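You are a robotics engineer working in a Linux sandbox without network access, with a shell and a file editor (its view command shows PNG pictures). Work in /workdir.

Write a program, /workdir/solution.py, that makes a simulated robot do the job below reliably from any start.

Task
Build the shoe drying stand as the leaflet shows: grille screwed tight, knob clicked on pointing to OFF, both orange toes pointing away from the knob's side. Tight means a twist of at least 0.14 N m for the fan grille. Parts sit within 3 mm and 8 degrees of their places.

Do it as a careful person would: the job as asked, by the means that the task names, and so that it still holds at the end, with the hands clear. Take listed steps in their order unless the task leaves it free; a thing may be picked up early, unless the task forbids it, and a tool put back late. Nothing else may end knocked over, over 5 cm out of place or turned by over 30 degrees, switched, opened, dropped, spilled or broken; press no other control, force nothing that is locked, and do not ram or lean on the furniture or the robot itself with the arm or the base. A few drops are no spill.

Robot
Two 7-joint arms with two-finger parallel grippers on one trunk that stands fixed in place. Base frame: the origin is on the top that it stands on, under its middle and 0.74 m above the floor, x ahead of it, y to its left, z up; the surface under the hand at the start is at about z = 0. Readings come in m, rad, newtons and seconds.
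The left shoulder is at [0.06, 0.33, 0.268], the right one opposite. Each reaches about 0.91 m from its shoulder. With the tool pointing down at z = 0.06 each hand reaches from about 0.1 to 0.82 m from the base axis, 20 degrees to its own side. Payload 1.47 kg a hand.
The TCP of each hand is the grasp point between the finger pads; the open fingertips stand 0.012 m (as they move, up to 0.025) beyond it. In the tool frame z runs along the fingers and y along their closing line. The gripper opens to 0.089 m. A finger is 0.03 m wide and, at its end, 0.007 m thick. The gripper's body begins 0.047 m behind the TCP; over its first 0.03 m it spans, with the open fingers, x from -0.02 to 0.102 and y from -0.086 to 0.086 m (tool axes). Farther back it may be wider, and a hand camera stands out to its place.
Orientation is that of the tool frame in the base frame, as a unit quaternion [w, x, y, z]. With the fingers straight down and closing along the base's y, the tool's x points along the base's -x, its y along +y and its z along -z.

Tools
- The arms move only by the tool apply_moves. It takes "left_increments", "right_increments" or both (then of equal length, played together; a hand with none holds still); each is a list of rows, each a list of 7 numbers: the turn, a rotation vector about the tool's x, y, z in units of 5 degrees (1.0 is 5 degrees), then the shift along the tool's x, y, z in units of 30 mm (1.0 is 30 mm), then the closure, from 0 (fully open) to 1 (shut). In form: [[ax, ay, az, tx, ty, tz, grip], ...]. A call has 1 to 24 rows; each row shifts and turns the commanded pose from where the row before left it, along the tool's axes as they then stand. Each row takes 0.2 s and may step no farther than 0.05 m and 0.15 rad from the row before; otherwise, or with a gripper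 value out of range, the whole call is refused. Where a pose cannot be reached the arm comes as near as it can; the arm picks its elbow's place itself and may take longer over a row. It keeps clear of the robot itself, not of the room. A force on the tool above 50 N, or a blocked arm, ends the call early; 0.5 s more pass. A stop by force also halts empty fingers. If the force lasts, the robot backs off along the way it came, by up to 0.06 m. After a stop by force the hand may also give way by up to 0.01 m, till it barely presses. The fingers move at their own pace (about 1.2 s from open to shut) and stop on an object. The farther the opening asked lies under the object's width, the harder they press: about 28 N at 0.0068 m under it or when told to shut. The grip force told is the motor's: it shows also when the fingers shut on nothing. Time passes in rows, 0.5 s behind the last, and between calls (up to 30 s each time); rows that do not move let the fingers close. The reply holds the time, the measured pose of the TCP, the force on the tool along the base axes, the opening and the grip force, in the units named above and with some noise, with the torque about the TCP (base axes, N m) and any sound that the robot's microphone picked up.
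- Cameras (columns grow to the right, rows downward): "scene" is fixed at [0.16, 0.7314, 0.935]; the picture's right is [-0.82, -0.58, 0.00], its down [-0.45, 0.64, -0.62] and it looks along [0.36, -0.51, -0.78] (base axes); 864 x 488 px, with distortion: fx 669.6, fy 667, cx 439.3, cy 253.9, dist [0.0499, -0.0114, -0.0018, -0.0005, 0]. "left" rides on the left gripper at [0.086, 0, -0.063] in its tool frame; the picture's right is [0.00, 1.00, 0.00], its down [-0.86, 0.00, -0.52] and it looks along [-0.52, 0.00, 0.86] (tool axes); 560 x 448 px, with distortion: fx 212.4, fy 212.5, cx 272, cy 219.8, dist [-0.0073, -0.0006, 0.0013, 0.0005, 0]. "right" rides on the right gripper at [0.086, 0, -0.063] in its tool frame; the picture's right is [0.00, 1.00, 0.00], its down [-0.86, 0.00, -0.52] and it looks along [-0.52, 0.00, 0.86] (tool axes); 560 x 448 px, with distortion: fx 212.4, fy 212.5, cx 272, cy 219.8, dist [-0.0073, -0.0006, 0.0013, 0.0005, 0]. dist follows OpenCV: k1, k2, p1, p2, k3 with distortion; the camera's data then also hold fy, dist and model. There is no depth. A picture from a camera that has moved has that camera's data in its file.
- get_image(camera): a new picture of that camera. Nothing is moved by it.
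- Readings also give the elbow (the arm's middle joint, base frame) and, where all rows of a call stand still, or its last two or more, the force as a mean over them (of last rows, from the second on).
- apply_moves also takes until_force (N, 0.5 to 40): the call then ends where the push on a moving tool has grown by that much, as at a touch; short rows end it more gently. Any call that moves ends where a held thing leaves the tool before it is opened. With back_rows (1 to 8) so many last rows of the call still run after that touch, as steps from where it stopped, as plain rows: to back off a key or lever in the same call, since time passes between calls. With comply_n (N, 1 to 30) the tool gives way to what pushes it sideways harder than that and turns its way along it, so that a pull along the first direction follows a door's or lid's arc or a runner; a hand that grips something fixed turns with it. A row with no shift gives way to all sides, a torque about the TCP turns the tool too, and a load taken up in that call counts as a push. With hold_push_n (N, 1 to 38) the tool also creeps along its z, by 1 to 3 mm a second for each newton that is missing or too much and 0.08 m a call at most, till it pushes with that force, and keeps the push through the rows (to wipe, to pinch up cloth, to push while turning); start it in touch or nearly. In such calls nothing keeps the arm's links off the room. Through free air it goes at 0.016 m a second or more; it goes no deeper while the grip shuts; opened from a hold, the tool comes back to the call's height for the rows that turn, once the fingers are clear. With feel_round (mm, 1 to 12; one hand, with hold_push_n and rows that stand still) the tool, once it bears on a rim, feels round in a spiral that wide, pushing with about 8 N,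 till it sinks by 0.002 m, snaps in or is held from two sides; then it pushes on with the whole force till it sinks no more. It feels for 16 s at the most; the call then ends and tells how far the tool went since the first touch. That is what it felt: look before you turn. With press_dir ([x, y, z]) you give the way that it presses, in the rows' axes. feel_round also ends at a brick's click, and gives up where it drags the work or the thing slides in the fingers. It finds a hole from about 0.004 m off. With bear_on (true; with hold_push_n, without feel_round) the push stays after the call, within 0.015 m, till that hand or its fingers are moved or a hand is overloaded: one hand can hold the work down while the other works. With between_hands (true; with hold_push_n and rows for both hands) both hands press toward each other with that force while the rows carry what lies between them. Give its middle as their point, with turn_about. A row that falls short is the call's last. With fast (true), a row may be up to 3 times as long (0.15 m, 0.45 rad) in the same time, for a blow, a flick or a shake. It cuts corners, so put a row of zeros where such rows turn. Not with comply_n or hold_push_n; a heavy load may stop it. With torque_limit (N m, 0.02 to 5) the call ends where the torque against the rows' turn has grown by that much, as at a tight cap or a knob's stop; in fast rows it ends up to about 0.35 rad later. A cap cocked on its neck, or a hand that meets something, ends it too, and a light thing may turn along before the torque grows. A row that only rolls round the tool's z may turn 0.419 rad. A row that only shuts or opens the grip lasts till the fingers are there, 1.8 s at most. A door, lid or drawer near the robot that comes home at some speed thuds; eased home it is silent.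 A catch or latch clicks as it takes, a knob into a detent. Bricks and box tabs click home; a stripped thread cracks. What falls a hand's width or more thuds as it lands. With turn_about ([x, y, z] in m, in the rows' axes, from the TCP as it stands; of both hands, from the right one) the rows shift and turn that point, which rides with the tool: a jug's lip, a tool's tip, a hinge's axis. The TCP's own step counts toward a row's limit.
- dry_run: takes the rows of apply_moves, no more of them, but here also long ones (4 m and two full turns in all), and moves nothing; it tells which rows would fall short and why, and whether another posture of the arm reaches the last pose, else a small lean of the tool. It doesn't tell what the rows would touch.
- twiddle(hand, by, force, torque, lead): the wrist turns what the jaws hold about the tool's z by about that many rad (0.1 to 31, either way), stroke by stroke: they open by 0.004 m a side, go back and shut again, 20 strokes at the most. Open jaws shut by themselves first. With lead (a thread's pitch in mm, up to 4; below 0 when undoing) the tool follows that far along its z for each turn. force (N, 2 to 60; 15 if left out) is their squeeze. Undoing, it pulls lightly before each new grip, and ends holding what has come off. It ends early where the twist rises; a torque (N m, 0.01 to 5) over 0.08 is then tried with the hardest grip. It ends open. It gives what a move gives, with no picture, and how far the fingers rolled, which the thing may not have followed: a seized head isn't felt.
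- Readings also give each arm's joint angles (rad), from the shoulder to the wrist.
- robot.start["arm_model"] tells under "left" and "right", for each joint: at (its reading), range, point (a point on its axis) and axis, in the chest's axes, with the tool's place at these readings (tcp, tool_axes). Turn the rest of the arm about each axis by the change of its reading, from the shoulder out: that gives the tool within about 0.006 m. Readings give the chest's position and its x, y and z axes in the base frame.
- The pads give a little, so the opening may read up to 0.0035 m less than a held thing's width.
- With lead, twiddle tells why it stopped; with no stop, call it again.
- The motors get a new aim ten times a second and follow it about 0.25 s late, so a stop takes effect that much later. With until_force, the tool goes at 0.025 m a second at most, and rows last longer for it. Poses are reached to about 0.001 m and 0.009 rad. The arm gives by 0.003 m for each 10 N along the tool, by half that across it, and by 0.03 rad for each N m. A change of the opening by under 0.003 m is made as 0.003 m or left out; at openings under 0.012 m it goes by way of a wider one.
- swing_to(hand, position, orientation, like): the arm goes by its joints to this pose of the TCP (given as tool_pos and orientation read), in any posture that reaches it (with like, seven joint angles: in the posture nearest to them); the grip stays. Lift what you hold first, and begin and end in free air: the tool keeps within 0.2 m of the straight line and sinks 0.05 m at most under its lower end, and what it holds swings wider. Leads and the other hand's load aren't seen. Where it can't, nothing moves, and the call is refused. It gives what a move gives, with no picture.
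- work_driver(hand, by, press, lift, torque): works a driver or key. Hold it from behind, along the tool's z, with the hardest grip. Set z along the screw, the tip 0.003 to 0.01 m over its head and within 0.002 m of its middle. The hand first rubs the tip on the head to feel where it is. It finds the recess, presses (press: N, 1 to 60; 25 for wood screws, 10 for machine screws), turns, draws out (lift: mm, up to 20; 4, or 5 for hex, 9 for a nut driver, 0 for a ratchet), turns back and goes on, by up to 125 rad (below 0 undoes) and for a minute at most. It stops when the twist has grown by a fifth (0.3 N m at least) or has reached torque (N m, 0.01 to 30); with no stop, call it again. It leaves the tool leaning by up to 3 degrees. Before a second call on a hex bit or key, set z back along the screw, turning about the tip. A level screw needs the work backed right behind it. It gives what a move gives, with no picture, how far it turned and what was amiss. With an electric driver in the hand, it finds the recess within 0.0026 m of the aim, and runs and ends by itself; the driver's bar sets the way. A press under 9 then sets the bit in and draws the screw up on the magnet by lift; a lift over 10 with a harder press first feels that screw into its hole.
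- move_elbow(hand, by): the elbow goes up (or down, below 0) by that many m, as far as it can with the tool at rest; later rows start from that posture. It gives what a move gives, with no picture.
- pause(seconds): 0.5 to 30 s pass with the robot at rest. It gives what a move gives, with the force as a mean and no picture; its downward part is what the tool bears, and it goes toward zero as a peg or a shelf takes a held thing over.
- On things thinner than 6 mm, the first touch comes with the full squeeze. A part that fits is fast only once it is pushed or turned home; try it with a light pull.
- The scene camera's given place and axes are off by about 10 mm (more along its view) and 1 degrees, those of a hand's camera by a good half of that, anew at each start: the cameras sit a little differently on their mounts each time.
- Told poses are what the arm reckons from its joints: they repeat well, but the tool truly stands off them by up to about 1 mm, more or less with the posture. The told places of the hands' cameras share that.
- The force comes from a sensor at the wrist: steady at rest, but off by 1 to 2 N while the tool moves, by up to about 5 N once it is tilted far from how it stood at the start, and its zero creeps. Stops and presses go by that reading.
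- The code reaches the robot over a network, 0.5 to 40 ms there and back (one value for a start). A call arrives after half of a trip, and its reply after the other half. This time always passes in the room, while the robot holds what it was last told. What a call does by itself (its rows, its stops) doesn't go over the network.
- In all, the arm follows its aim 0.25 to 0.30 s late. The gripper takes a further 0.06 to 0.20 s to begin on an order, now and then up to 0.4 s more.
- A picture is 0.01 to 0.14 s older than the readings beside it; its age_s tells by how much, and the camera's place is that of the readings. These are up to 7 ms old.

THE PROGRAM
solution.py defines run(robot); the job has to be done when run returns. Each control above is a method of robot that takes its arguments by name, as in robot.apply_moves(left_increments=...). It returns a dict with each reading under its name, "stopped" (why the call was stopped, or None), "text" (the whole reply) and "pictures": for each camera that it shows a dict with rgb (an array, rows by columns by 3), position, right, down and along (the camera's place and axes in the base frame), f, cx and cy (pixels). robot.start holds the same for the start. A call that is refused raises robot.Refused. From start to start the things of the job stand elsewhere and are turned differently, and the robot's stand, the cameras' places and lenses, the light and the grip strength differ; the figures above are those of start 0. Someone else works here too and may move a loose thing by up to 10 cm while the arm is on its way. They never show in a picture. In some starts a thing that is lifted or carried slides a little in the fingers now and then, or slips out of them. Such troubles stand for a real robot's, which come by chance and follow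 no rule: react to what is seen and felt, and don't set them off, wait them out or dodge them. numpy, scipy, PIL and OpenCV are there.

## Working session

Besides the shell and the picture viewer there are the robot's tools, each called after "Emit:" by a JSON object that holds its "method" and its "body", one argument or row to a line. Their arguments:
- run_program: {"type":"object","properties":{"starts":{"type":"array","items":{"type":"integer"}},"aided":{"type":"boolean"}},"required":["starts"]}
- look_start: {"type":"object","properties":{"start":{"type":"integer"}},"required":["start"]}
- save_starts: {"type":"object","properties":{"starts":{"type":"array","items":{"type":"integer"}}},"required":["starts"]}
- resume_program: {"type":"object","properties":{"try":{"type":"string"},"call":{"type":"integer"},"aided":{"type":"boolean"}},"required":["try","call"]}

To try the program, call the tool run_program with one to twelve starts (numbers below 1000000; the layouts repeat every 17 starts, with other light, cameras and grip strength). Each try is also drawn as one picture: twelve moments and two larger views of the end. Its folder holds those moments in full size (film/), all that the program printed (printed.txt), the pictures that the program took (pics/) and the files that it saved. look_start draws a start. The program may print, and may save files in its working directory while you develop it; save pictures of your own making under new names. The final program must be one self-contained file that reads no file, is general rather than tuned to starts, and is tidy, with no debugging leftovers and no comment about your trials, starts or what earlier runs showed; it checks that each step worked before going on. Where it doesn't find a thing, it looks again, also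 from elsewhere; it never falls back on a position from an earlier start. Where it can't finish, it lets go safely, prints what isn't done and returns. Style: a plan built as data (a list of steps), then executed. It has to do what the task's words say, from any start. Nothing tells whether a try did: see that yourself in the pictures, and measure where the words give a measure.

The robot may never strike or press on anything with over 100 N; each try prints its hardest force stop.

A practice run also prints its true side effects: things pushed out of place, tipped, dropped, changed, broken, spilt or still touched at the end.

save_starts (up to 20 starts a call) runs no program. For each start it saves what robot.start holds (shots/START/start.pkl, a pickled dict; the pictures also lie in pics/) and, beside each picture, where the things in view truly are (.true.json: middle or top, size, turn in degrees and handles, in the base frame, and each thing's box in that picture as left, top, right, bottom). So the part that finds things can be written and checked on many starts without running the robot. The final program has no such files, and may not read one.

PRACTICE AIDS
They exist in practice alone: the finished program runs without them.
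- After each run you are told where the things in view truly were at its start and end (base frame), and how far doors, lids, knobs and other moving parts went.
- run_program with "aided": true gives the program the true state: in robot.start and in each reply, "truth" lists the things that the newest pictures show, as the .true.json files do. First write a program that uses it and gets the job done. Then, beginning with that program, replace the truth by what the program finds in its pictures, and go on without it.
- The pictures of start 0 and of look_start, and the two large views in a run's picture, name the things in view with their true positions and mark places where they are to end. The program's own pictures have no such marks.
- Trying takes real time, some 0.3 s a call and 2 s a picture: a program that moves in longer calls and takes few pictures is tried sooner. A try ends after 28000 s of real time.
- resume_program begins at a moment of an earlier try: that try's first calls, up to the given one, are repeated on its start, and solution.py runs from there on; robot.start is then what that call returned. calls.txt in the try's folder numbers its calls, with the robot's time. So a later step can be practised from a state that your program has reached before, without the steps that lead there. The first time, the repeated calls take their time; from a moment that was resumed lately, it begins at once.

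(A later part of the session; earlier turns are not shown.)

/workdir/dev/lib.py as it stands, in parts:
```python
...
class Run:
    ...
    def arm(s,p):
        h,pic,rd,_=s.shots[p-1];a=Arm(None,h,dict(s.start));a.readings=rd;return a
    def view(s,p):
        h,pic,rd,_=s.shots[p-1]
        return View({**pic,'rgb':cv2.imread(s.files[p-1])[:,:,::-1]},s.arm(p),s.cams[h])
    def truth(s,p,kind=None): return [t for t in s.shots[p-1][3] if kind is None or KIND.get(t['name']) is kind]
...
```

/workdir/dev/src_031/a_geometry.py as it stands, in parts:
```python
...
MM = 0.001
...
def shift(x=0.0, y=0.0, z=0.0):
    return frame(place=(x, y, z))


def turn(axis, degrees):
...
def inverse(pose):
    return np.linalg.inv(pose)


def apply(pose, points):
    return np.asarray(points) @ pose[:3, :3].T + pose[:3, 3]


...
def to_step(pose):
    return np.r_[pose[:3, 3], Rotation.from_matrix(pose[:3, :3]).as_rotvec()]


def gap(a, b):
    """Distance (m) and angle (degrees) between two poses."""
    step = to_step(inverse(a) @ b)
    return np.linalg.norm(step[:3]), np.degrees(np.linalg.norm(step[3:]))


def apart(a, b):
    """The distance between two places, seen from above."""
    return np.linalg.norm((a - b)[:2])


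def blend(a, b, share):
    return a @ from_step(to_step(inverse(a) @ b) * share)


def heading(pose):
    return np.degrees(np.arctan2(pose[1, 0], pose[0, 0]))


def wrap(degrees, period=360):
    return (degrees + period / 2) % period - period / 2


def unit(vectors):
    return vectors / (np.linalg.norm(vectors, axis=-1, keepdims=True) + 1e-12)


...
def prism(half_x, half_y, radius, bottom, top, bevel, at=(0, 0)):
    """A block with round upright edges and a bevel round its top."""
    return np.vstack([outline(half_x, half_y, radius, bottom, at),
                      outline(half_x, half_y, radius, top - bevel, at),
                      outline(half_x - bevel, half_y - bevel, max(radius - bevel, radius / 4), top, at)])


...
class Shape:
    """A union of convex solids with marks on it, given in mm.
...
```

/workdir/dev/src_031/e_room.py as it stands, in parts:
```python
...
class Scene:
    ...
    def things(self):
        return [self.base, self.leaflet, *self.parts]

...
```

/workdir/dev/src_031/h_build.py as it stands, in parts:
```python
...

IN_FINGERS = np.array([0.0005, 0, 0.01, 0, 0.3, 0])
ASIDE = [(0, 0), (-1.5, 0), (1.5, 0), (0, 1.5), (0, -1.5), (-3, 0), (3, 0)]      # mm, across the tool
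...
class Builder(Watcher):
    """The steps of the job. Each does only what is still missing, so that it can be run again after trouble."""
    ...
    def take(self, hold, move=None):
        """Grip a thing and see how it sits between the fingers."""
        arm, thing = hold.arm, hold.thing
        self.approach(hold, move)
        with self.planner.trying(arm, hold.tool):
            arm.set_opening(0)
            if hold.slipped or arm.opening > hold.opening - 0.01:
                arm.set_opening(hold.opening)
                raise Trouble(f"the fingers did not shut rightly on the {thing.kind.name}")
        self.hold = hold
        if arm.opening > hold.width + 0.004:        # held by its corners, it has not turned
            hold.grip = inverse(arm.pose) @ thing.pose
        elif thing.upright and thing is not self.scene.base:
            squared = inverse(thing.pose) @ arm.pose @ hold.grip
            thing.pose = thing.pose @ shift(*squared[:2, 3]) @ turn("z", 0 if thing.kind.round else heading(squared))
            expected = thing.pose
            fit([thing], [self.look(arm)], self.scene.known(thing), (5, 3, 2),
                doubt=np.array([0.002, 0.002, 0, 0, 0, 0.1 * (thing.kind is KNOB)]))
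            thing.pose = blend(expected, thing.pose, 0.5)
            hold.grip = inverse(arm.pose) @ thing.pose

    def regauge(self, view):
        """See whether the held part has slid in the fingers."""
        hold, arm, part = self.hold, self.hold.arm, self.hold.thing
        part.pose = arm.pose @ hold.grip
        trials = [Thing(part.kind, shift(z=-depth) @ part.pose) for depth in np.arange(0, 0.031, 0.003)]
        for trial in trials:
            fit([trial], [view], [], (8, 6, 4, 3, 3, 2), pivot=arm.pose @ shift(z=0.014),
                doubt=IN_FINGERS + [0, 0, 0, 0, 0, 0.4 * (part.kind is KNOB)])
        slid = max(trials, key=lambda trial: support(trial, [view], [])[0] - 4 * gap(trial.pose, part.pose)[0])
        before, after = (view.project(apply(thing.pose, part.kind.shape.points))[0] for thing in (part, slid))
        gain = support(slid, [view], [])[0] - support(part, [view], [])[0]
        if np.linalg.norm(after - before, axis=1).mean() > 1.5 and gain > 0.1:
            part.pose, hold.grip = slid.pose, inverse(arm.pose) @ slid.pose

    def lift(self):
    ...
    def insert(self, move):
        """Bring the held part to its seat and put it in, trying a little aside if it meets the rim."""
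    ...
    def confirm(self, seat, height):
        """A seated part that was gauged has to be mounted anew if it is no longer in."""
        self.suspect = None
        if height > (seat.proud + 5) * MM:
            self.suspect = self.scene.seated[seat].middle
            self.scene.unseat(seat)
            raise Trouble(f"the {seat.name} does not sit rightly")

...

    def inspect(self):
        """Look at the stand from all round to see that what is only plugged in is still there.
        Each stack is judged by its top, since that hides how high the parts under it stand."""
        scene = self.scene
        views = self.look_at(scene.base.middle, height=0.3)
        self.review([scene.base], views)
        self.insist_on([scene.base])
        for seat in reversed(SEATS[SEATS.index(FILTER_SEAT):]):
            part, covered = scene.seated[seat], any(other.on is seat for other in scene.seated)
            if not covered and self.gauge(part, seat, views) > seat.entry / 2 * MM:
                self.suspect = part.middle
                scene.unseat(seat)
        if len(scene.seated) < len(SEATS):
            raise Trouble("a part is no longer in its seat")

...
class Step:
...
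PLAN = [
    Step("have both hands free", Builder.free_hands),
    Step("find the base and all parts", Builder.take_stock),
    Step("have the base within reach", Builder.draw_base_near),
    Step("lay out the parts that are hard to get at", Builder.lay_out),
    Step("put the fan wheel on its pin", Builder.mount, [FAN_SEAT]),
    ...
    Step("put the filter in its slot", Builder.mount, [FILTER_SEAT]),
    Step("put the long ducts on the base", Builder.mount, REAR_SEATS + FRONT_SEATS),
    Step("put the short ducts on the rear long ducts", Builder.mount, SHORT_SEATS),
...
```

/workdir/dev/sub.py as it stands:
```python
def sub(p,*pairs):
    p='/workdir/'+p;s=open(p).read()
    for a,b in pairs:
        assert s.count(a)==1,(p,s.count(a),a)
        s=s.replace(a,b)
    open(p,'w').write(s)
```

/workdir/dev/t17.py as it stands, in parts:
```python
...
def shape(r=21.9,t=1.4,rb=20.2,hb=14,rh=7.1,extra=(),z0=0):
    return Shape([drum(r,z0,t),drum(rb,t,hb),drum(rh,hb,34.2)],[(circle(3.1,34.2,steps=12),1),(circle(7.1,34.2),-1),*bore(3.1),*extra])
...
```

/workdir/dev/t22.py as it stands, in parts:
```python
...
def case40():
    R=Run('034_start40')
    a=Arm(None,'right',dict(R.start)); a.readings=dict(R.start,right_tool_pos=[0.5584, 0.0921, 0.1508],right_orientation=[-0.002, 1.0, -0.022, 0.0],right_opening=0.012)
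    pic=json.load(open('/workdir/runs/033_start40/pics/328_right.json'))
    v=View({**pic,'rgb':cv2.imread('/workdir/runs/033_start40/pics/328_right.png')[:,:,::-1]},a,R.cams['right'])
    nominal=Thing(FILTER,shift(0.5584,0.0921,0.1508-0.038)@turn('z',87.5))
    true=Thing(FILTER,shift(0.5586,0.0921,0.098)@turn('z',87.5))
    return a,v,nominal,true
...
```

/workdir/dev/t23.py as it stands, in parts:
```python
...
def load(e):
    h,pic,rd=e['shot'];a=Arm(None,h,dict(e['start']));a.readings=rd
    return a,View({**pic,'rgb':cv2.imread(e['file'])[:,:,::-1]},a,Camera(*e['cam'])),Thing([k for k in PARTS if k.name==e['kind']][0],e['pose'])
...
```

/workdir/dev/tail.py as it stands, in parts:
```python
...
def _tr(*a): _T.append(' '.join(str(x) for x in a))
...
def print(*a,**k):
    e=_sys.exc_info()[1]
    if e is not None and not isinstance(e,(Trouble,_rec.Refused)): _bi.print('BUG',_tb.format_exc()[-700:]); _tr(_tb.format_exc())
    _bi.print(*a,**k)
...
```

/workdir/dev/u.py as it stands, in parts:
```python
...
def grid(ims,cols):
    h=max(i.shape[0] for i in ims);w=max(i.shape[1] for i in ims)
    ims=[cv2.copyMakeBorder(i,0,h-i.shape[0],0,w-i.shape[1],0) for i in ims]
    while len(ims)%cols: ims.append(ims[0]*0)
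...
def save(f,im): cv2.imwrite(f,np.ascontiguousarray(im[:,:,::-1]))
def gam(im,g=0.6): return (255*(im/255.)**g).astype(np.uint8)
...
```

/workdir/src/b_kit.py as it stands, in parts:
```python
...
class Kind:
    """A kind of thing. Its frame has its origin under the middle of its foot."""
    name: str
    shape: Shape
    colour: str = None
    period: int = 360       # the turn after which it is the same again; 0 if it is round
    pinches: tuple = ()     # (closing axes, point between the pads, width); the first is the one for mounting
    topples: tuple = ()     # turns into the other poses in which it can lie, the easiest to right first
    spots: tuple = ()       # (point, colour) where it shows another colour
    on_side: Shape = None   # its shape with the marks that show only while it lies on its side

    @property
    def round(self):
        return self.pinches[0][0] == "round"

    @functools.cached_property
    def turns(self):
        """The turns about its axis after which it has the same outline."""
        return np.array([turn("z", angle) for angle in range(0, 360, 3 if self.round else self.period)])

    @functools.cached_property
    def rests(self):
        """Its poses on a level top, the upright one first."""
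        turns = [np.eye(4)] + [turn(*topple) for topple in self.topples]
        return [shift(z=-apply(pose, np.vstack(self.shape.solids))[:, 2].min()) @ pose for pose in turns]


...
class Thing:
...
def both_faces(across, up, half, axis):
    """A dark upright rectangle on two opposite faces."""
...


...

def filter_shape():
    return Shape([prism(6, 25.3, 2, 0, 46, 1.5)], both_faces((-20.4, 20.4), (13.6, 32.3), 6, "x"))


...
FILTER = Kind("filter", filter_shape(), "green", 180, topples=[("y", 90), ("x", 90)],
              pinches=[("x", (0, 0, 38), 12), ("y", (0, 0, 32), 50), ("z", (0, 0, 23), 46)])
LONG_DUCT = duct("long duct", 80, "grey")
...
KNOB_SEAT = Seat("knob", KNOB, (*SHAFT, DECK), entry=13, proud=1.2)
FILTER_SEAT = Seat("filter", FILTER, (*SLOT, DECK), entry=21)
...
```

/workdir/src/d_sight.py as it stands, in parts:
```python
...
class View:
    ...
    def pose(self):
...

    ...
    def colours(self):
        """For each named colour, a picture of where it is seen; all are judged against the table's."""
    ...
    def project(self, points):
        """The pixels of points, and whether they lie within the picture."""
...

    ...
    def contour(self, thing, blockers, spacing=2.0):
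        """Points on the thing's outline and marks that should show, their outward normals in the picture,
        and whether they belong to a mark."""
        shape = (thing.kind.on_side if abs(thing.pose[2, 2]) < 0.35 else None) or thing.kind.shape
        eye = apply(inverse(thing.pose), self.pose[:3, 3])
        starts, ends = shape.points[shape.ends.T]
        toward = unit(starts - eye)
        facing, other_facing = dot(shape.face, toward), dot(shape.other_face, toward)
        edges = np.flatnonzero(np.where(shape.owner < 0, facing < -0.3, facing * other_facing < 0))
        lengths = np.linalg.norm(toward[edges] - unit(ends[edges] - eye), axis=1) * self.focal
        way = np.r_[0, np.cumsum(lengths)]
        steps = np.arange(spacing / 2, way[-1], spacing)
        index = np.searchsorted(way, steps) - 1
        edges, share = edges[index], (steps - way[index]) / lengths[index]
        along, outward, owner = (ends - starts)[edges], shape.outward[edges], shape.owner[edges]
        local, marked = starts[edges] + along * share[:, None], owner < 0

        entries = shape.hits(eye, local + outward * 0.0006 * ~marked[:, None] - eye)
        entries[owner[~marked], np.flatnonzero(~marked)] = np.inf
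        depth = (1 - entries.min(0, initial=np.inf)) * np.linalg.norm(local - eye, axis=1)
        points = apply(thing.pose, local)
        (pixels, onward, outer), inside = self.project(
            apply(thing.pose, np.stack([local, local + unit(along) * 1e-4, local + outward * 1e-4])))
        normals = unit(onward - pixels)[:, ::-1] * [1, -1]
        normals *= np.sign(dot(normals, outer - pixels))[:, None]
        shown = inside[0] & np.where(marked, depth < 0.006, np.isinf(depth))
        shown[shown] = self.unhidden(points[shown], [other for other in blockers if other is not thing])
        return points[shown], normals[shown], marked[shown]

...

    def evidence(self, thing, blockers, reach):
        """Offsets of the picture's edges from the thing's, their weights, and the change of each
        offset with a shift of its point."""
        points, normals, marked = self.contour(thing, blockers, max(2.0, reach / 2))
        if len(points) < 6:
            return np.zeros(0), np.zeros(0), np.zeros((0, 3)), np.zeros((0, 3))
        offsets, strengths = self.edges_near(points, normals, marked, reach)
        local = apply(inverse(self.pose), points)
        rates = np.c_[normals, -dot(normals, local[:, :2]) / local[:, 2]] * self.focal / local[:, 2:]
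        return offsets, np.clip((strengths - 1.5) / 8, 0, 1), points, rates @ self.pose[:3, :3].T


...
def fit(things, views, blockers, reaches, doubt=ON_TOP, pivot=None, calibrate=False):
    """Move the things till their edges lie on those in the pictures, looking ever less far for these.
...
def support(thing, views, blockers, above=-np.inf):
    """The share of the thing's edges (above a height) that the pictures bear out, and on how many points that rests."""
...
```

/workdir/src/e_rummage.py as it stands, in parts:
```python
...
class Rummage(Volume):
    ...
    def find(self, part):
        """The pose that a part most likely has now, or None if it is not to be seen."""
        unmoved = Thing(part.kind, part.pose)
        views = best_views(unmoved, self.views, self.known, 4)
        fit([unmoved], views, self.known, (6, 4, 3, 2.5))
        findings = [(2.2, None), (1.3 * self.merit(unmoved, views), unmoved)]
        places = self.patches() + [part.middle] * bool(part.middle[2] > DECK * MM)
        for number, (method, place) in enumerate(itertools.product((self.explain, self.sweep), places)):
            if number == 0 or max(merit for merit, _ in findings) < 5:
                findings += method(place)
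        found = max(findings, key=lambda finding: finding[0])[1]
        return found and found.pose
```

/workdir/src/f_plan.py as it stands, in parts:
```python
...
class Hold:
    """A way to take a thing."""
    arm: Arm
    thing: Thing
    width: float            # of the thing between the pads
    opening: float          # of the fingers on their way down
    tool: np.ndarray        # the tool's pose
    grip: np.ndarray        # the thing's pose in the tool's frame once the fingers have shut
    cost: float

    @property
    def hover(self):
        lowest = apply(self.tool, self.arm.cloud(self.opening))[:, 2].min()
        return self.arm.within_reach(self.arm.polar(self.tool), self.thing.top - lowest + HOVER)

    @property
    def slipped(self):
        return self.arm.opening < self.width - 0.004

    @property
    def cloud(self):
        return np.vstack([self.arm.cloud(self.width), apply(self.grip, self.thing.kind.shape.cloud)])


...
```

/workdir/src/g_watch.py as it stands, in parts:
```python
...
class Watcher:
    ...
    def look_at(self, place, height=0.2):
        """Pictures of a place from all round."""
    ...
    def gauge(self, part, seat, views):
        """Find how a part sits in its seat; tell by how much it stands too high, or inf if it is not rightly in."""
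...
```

```bash
cd /workdir && sed -n 175,235p src/f_plan.py; cat runs/033_start40/printed.txt | cut -c1-140; cd dev && python - <<'E'
import u,cv2
fs=['336_right','640_left','644_left','657_right','688_right','712_left']
u.save('/tmp/a.png',u.grid([u.gam(cv2.imread(f'/workdir/runs/033_start40/pics/{f}.png')[:,:,::-1],.8) for f in fs],3))
E
```

```text
                tools = lifts @ turn("z", twist) @ closing_along(unit(line * [1, 1, 0])) @ leans
                costs = self.rate(arm, tools, opening, relief, 0.02) + rank + askew / 10 + abs(twist) / 10
                clear = firm & (own.margins_kept(arm, arm.polar(tools), arm.cloud(opening)) > 0)
                result += [Hold(arm, thing, width * MM, opening, tools[i], inverse(squares[i]) @ thing.pose,
                                costs[i] + 60 * stances[i][1]) for i in np.flatnonzero(clear & np.isfinite(costs))]
        return sorted(result, key=lambda hold: hold.cost)

    def pressings(self, part, place, leans):
        """The ways to bring the shut fingertips just over a place on top of a part, the best first."""
        relief, target, result = Relief(self.scene.obstacles(part)), np.r_[place[:2], part.top + 0.008], []
        for arm in self.arms:
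            tools = arm.poses(upright_at(arm, target) + [(0, 0, 0, 0, lean, roll) for lean in leans
                                                         for roll in range(-150, 151, 30)])
            for tool in tools:
                points = apply(tool, arm.cloud(0))
                tool[:3, 3] += target - points[points[:, 2] < points[:, 2].min() + 0.002].mean(0)
            result += [Hold(arm, part, 0, 0, tool, inverse(tool) @ part.pose, cost)
                       for tool, cost in zip(tools, self.rate(arm, tools, 0, relief, 0.02)) if cost < np.inf]
        return sorted(result, key=lambda hold: hold.cost)

    def nudging(self, part):
        """The best move that draws a part toward open table under the shut fingertips, or None."""
        obstacles, moves = self.scene.obstacles(part), []
        relief, shares = Relief(obstacles), np.linspace(0.2, 1, 5)
        places, costs = self.spots(part, obstacles)
        holds = self.pressings(part, part.middle, (0, -20, -40, -55, 25))[:24]

        def onward(offset):
            return (costs + 20 * np.linalg.norm(places - part.middle - offset, axis=1)).min(initial=99)

        for offset in [*circle(0.08, 0, steps=16), *circle(0.04, 0, steps=16)]:
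            points = apply(part.pose, part.kind.shape.inner) + (offset * shares[:, None])[:, None]
            cells = cell_of(points)
            free = (points[..., 2] + 0.006 > relief.heights[cells][..., 0]).all() and self.scene.table[cells].all()
            for hold in holds if free and onward(offset) < onward(0) - 0.15 else []:
                tools = [shift(*offset * share) @ hold.tool for share in shares]
                cost = onward(offset) + hold.cost + self.rate(hold.arm, tools, 0, relief, 0.02).max()
                moves.append(Move(hold, shift(*offset) @ part.pose, cost))
        return min((move for move in moves if move.cost < np.inf), key=lambda move: move.cost, default=None)

    @staticmethod
    def can_be_done(move, relief):
        """Whether there are ways to the thing and from there to its goal."""
        hold, arm = move.hold, move.hold.arm
        start = arm.polar(hold.tool)
        lifted = arm.within_reach(start, 0.02)
        return (relief.margins_kept(arm, arm.leg(start, hold.hover, 0.01), arm.cloud(hold.opening)).min() > 0
                and route(arm, lifted, move.hover, hold.cloud, relief) is not None)

    def mounting(self, part, seats, obstacles):
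        """The best move that brings a part straight to one of these seats, or None."""
        relief, moves = Relief(obstacles), []
        holds = self.holds(part, relief, plain=True) if part.upright else []
        for seat, arm in itertools.product(seats, self.arms):
            trials = [Move(hold, seat.pose(self.scene.base) @ turn("z", angle), hold.cost, seat, angle)
                      for hold in holds if hold.arm is arm for angle in range(0, 360, part.kind.period or 45)]
            if trials:
                costs = self.rate(arm, [trial.tool for trial in trials], trials[0].hold.width + 0.006, relief,
                                  seat.entry * MM + 0.01, raised=0.012)
                moves += [replace(trial, cost=trial.cost + cost) for trial, cost in zip(trials, costs) if cost < np.inf]
        moves.sort(key=lambda move: move.cost)
Trouble at 'check the stand': a part is no longer in its seat
Trouble at 'put the filter in its slot': the fingers did not shut rightly on the filter
Trouble at 'put the filter in its slot': the fingers did not shut rightly on the filter
Trouble at 'put the filter in its slot': the fingers did not shut rightly on the filter
Trouble at 'put the filter in its slot': the fingers did not shut rightly on the filter
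Trouble at 'put the filter in its slot': the fingers did not shut rightly on the filter
Trouble at 'put the filter in its slot': the fingers did not shut rightly on the filter
Trouble at 'put the filter in its slot': the fingers did not shut rightly on the filter
Trouble at 'put the filter in its slot': the fingers did not shut rightly on the filter
Not done: put the filter in its slot; put the long ducts on the base; put the short ducts on the rear long ducts; put the nozzles on the sho
```

View /tmp/a.png

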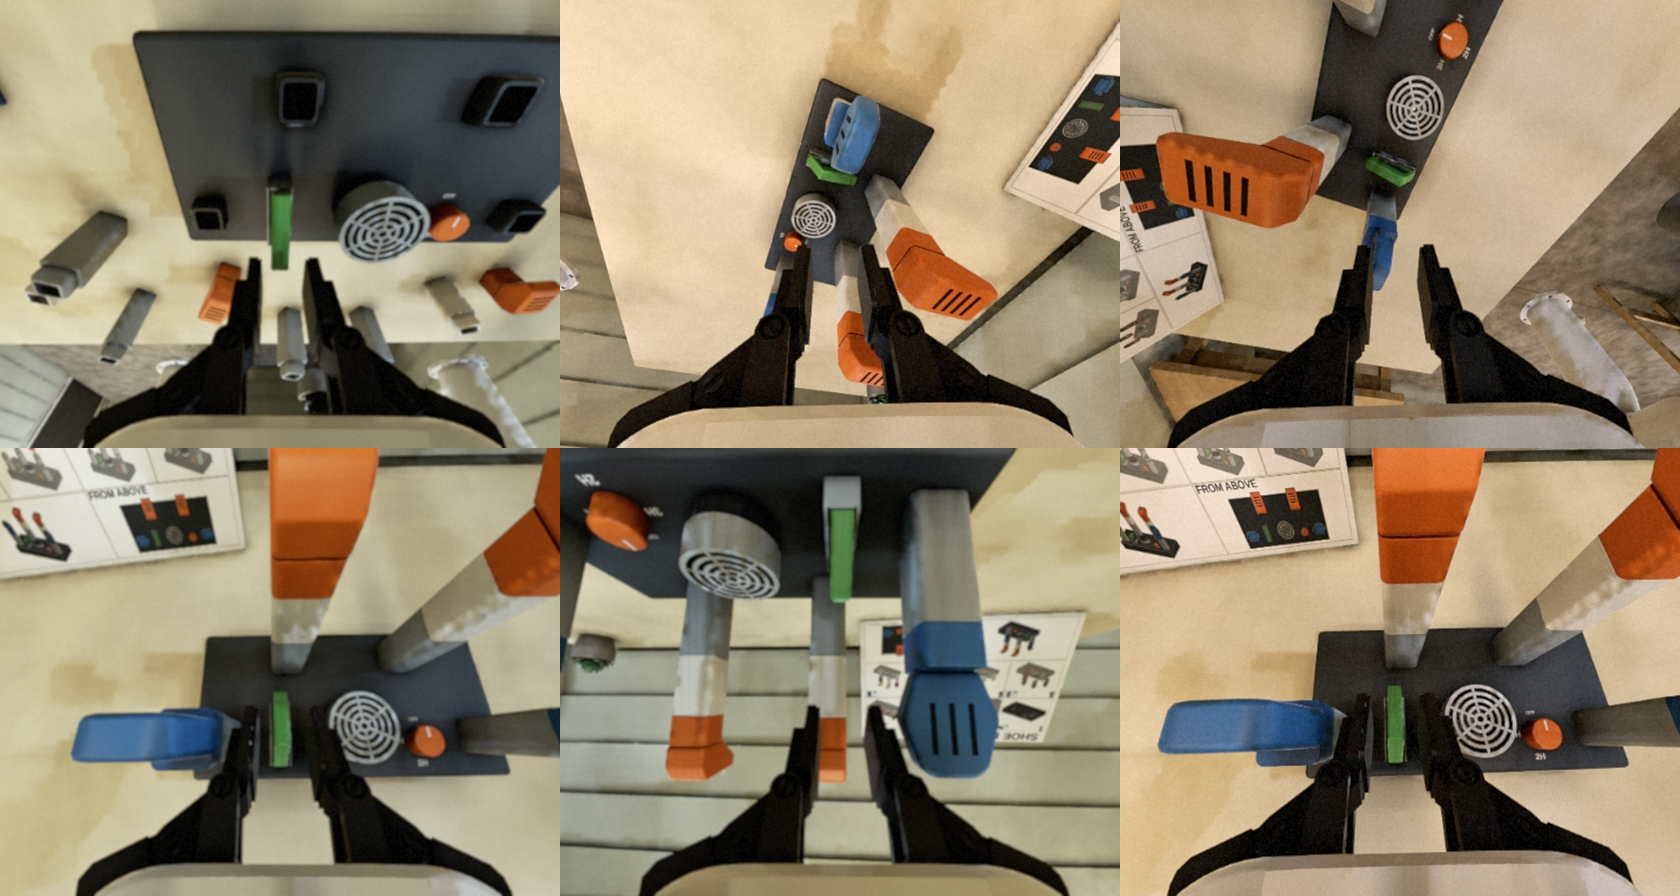

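```bash
cd /workdir && cp -r src dev/src_034 && cd dev && python - <<'E'
import os;os.chdir('/workdir')
import sys;sys.path.insert(0,'dev')
from sub import sub
sub('src/f_plan.py',("""    cost: float

    @property
    def hover(self):
        lowest""","""    cost: float
    bias: np.ndarray = field(default_factory=lambda: np.eye(4))     # from there to where the camera sees the thing

    @property
    def hover(self):
        lowest"""))
sub('src/d_sight.py',("""    def evidence(self, thing, blockers, reach):""",'''    def colour_step(self, thing):
        """By how much more the thing's colour shows just within its outline than just without, up to 1."""
        points, normals, marked = self.contour(thing, [])
        pixels = self.project(points)[0]
        within, without = (ndimage.map_coordinates(self.colours[thing.kind.colour].T, (pixels + side * normals).T, order=0)
                           for side in (-3, 3))
        return (1.0 * within - without)[~marked].sum() / ((~marked).sum() + 3)

    def evidence(self, thing, blockers, reach):'''))
sub('src/h_build.py',("IN_FINGERS = np.array([0.0005, 0, 0.01, 0, 0.3, 0])","IN_FINGERS = np.array([0.0005, 0.0005, 0.01, 0, 0.3, 0])"),
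("""            thing.pose = blend(expected, thing.pose, 0.5)
            hold.grip = inverse(arm.pose) @ thing.pose
""","""            seen, thing.pose = thing.pose, blend(expected, thing.pose, 0.5)
            hold.grip, hold.bias = inverse(arm.pose) @ thing.pose, inverse(thing.pose) @ seen
"""),
("""        part.pose = arm.pose @ hold.grip
        trials = [Thing(part.kind, shift(z=-depth) @ part.pose) for depth in np.arange(0, 0.031, 0.003)]
""","""        unslid = Thing(part.kind, arm.pose @ hold.grip @ hold.bias)

        def likeness(thing):
            distance, angle = gap(thing.pose, unslid.pose)
            return support(thing, [view], [])[0] + 0.4 * view.colour_step(thing) - 4 * distance - 0.004 * angle

        trials = [Thing(part.kind, shift(z=-depth) @ unslid.pose) for depth in np.arange(0, 0.031, 0.003)]
"""),
("""        slid = max(trials, key=lambda trial: support(trial, [view], [])[0] - 4 * gap(trial.pose, part.pose)[0])
        before, after = (view.project(apply(thing.pose, part.kind.shape.points))[0] for thing in (part, slid))
        gain = support(slid, [view], [])[0] - support(part, [view], [])[0]
        if np.linalg.norm(after - before, axis=1).mean() > 1.5 and gain > 0.1:
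            part.pose, hold.grip = slid.pose, inverse(arm.pose) @ slid.pose
""","""        slid = max(trials, key=likeness)
        before, after = (view.project(apply(thing.pose, part.kind.shape.points))[0] for thing in (unslid, slid))
        if np.linalg.norm(after - before, axis=1).mean() > 1.5 and likeness(slid) > likeness(unslid) + 0.1:
            grip = inverse(arm.pose) @ slid.pose @ inverse(hold.bias)
            hold.grip = shift(y=(hold.grip - grip)[1, 3]) @ grip        # the pads leave it no play across them
        part.pose = arm.pose @ hold.grip
"""))
E
grep -n "def shift" -A3 ../src/a_geometry.py
cat > t28.py <<'E'
from t23 import *
from t22 import case40
from multiprocessing import Pool
import types
def rg(a,v,believed,bias,true):
    h=Hold(a,Thing(true.kind,believed),0,0,a.pose,inverse(a.pose)@believed,0,bias)
    Builder.regauge(types.SimpleNamespace(hold=h),v);t=h.thing
    err=t.pose[:3,3]-true.pose[:3,3];x=unit(a.pose[:3,0]*[1,1,0])
    return np.array([err@x*1e3,err[2]*1e3,np.degrees(to_step(inverse(a.pose)@t.pose@inverse(true.pose)@a.pose)[4])])
def job(i):
    e=E[i];a,v,true=load(e);rng=np.random.default_rng(i);res=[];K=true.kind
    t=Thing(K,true.pose)
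    if not K.round: t.pose=t.pose@turn('z',wrap(np.degrees(np.arctan2(a.pose[1,1],a.pose[0,1]))-heading(t.pose),90))
    c=apply(t.pose,np.array([0,.0142*(K is NOZZLE and a.opening>.05),apply(inverse(t.pose),a.pose[:3,3])[2]]))
    t.pose=shift(*a.pose[:3,1]*(a.pose[:3,1]@(a.pose[:3,3]-c)))@t.pose
    ex=t.pose;fit([t],[v],[],(5,3,2),doubt=np.array([.002,.002,0,0,0,.1*(K is KNOB)]));seen=t.pose;t.pose=blend(ex,seen,.5)
    for d,ang in [(0,0),(rng.uniform(3,18),rng.normal(0,3))]:
        P=a.pose@shift(z=.014)
        res.append((e['run'],e['p'],e['kind'],e['act'],round(d),round(ang),rg(a,v,P@turn('y',ang)@inverse(P)@t.pose if 0 else shift(z=d*MM)@P@turn('y',ang)@inverse(P)@t.pose,inverse(t.pose)@seen,true)))
    return res
if __name__=='__main__':
    a,v,part,true=case40()
    for y in(-1,0,1): print(rg(a,v,shift(y=y*MM)@true.pose,np.eye(4),true))
    E=[e for e in pickle.load(open('regauge.pkl','rb')) if e['tilt']<=1]
    with Pool(2) as p: R=sum(p.map(job,range(len(E))),[])
    for r in R:
        if (abs(r[6])>([2.7,4.5,4] if r[3]=='INSERT' else [5,6,6])).any(): print(*r)
    for k in PARTS: print(k.name,*[np.sqrt(np.mean([r[6]**2 for r in R if r[2]==k.name and r[3]=='INSERT' and (r[4]>0)==s],0)) for s in(0,1)])
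E
OMP_NUM_THREADS=1 OPENBLAS_NUM_THREADS=1 timeout 560 python t28.py
```

```text
31:def shift(x=0.0, y=0.0, z=0.0):
32-    return frame(place=(x, y, z))
33-
34-
[-2.13 -0.2  -2.88]
[0. 0. 0.]
[-0.36  0.71 -0.59]
027_start16 95 long duct SETDOWN 15 -4 [-5.37 15.14 -3.98]
029_start113 52 filter INSERT 0 0 [-3.07  0.99 -4.77]
029_start113 52 filter INSERT 13 4 [-3.2   1.17 -5.94]
029_start113 92 paddle INSERT 14 5 [3.14 6.57 3.02]
029_start113 100 paddle INSERT 9 4 [3.48 7.19 3.63]
029_start115 39 short duct SETDOWN 0 0 [  3.07 -15.02   2.7 ]
029_start115 47 grille INSERT 15 5 [ 1.33 -0.14  5.74]
030_start120 161 long duct SETDOWN 13 5 [ 7.26 -0.19  4.66]
030_start122 55 long duct SETDOWN 18 5 [6.53 2.18 4.31]
030_start124 110 nozzle INSERT 7 8 [2.8  4.16 3.8 ]
032_start113 38 short duct SETDOWN 0 0 [  0.1  -13.44   2.33]
032_start113 94 filter INSERT 0 0 [-2.72  0.83 -3.48]
032_start113 94 filter INSERT 10 -2 [-2.71  0.79 -3.24]
nozzle [0.61 0.84 0.26] [0.62 1.2  0.74]
paddle [0.37 0.79 0.26] [1.   2.06 1.05]
filter [1.01 0.52 1.22] [1.17 0.93 1.77]
knob [0.48 0.24 0.02] [0.55 0.73 1.2 ]
long duct [0.4  0.51 0.15] [0.48 0.64 0.31]
grille [0.53 0.29 0.02] [0.42 0.86 1.17]
short duct [0.39 0.52 0.25] [0.4  0.72 0.36]
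fan wheel [0.46 0.   0.  ] [0.37 0.58 0.87]
```

```bash
cd /workdir/dev && cat > t29.py <<'E'
import t28
from t28 import *
def shape(n):
    m=both_faces((-20.4, 20.4), (13.6, 32.3), 6, "x")
    loop=np.array([(4.5,25.3,44.7),(-4.5,25.3,44.7),(-4.5,23.8,46.2),(4.5,23.8,46.2)])
    return Shape([prism(6, 25.3, 2, 0, 46, 1.5)], m+[(apply(turn('z',a),loop),-1) for a in(0,180)]*n)
t28.E=[e for e in pickle.load(open('regauge.pkl','rb')) if e['tilt']<=1 and e['kind']=='filter' and e['act']=='INSERT']
for n,x,r in[(0,.0005,.3),(1,.0005,.3),(0,.001,.3),(1,.001,.3),(0,.0005,.05),(0,.001,.05),(1,.001,.05)]:
    FILTER.shape=shape(n);IN_FINGERS[0]=x;IN_FINGERS[4]=r
    R=sum(map(job,range(len(t28.E))),[]);a,v,part,true=case40()
    print(n,x,r,*[f([q[6] for q in R if (q[4]>0)==s]) for s in(0,1) for f in(lambda X:np.sqrt(np.mean(np.square(X),0)),lambda X:np.abs(X).max(0))],rg(a,v,shift(y=-MM)@true.pose,np.eye(4),true))
E
OMP_NUM_THREADS=1 python t29.py
```

```text
0 0.0005 0.3 [1.01 0.52 1.22] [3.07 2.23 4.77] [1.15 0.93 1.69] [3.09 2.21 4.96] [-2.13 -0.2  -2.88]
1 0.0005 0.3 [0.56 1.01 0.67] [1.02 2.5  2.48] [0.61 1.48 1.26] [1.11 4.36 2.27] [0.52 1.21 1.07]
0 0.001 0.3 [1.1  0.52 1.25] [3.08 2.25 4.66] [1.12 0.93 1.54] [3.08 2.31 4.81] [-2.1  -0.15 -2.98]
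1 0.001 0.3 [0.53 0.93 0.64] [0.95 2.4  2.3 ] [0.51 1.11 1.27] [1.11 2.35 2.27] [-0.15  0.91  0.75]
0 0.0005 0.05 [0.6  0.6  0.31] [1.05 2.4  1.31] [1.67 1.77 2.45] [5.24 6.21 7.23] [0.04 0.   0.  ]
0 0.001 0.05 [0.7  0.62 0.37] [1.83 2.34 1.48] [1.63 1.73 2.59] [5.22 6.13 7.42] [0.04 0.   0.  ]
1 0.001 0.05 [0.55 0.86 0.47] [0.94 2.39 2.  ] [1.58 1.75 2.24] [5.59 4.54 7.67] [-0.3   0.85  0.65]
```

```bash
cd /workdir && grep -n "fastened" src/e_room.py && python - <<'E'
import sys;sys.path.insert(0,'dev')
from sub import sub
sub('src/b_kit.py',("""    return Shape([prism(6, 25.3, 2, 0, 46, 1.5)], both_faces((-20.4, 20.4), (13.6, 32.3), 6, "x"))
""","""    bevel = np.array([(4.5, 25.3, 44.7), (-4.5, 25.3, 44.7), (-4.5, 23.8, 46.2), (4.5, 23.8, 46.2)])
    lit_ends = [(apply(turn("z", angle), bevel), -1) for angle in (0, 180)]
    return Shape([prism(6, 25.3, 2, 0, 46, 1.5)], both_faces((-20.4, 20.4), (13.6, 32.3), 6, "x") + lit_ends)
"""))
sub('src/e_rummage.py',("""        return found and found.pose
""","""        if found and part.kind is FILTER and found.pose[2, 2] < -0.1:       # it is the same either way up
            return found.pose @ shift(*2 * FILTER.shape.middle) @ FLIP
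        return found and found.pose
"""))
sub('src/h_build.py',("""    def inspect(self):
""",'''    def see_straight(self, seat):
        """A thin part can wedge askew in its slot, which shows only from the side."""
        if seat not in self.scene.fastened:
            part = self.scene.seated[seat]
            self.confirm(seat, self.gauge(part, seat, self.look_at(part.middle)))
            self.scene.fastened.add(seat)

    def inspect(self):
'''),("""    Step("put the long ducts on the base\"""","""    Step("see that the filter sits straight", Builder.see_straight, [FILTER_SEAT]),
    Step("put the long ducts on the base\""""))
E
cat > dev/crook.py <<'E'


_rg=Builder.regauge; _did=[]
def _false(s,v):
    _rg(s,v)
    if s.hold.thing.kind is FILTER and not _did and KNOB_SEAT in s.scene.fastened and apart(s.hold.arm.pose[:3,3],FILTER_SEAT.pose(s.scene.base)[:3,3])<.02:
        _did.append(1); sg=1 if len(_rec.log)%2 else -1
        s.hold.grip=shift(z=.014)@turn('y',4.5*sg)@shift(z=.004)@s.hold.grip; _tr('FALSE REGAUGE',sg)
Builder.regauge=_false
PLAN[:]=PLAN[:13]+PLAN[-1:]
def _check(robot):
    for t in robot.get_image(camera='scene')['truth']:
        if t['name']=='odor filter': print(t['centre'],t['tilt'])
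E
cd dev; cat > t30.py <<'E'
from lib import *
new=FILTER.shape;old=Shape([prism(6, 25.3, 2, 0, 46, 1.5)], both_faces((-20.4, 20.4), (13.6, 32.3), 6, "x"))
X=[]
for n in range(108,119):
    R=Run(f'029_start{n}')
    for p in range(1,len(R.shots)-1,3):
        T=R.things(p,FILTER)
        if not T or R.truth(p,FILTER)[0]['tilt']>1: continue
        v=R.view(p);oth=[t for t in R.things(p) if t.kind is not FILTER];row=[]
        for s in(old,new):
            FILTER.shape=s;t=Thing(FILTER,T[0].pose);fit([t],[v],oth,(4,3,2));row+=[*support(t,[v],oth),gap(t.pose,T[0].pose)[0]*1e3]
        if row[1]>50: X.append(row)
X=np.array(X);print(len(X));print(np.percentile(X,[2,10,50,90],axis=0))
E
OMP_NUM_THREADS=1 python t30.py; cd ..; dev/build.sh dev/crook.py
```

```text
55:        self.seated, self.fastened = {}, set()
80:            Thing(seat.kind, seat.pose(self.base) @ shift(z=0 if seat in self.fastened else seat.proud * MM))
93:        self.fastened.discard(seat)
71
[[  0.53  51.4    0.17   0.39  57.4    0.32]
 [  0.61  55.     0.51   0.51  62.     0.48]
 [  0.75  71.     1.45   0.68  86.     1.47]
 [  0.83 107.     2.67   0.78 119.     2.68]]
2385 solution.py
```

```bash
cd /workdir && python - <<'E'
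import sys;sys.path.insert(0,'dev')
from sub import sub
sub('src/b_kit.py',("def filter_shape():","def filter_shape(lit_ends=False):"),
("""    lit_ends = [(apply(turn("z", angle), bevel), -1) for angle in (0, 180)]""","""    ends = [(apply(turn("z", angle), bevel), -1) for angle in (0, 180) if lit_ends]"""),
("""6, "x") + lit_ends)""","""6, "x") + ends)"""),
("""only while it lies on its side
""","""only while it lies on its side
    close_up: Shape = None  # its shape with the marks that show only from close by
"""),
("""("z", (0, 0, 23), 46)])""","""("z", (0, 0, 23), 46)],
              close_up=filter_shape(lit_ends=True))"""))
sub('src/d_sight.py',("""        shape = (thing.kind.on_side if abs(thing.pose[2, 2]) < 0.35 else None) or thing.kind.shape
        eye = apply(inverse(thing.pose), self.pose[:3, 3])
""","""        kind, eye = thing.kind, apply(inverse(thing.pose), self.pose[:3, 3])
        on_side, close = abs(thing.pose[2, 2]) < 0.35, np.linalg.norm(eye - kind.shape.middle) < 0.155
        shape = (on_side and kind.on_side) or (close and kind.close_up) or kind.shape
"""))
E
dev/build.sh dev/crook.py; cd dev; sed -i 's/^for n,x,r in.*/for n,x,r in[(0,.0005,.3)]:/' t29.py; python t29.py; python - <<'E'
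from t23 import *
E=[e for e in pickle.load(open('regauge.pkl','rb')) if e['kind']=='filter']
print(np.array([np.linalg.norm(Thing(FILTER,e['pose']).middle-[0,0,.03]-e['shot'][1]['position']) for e in E]).max())
E
```

```text
2388 solution.py
0 0.0005 0.3 [0.56 1.01 0.67] [1.02 2.5  2.48] [0.61 1.48 1.26] [1.11 4.36 2.27] [0.52 1.21 1.07]
0.15748695184046202
```

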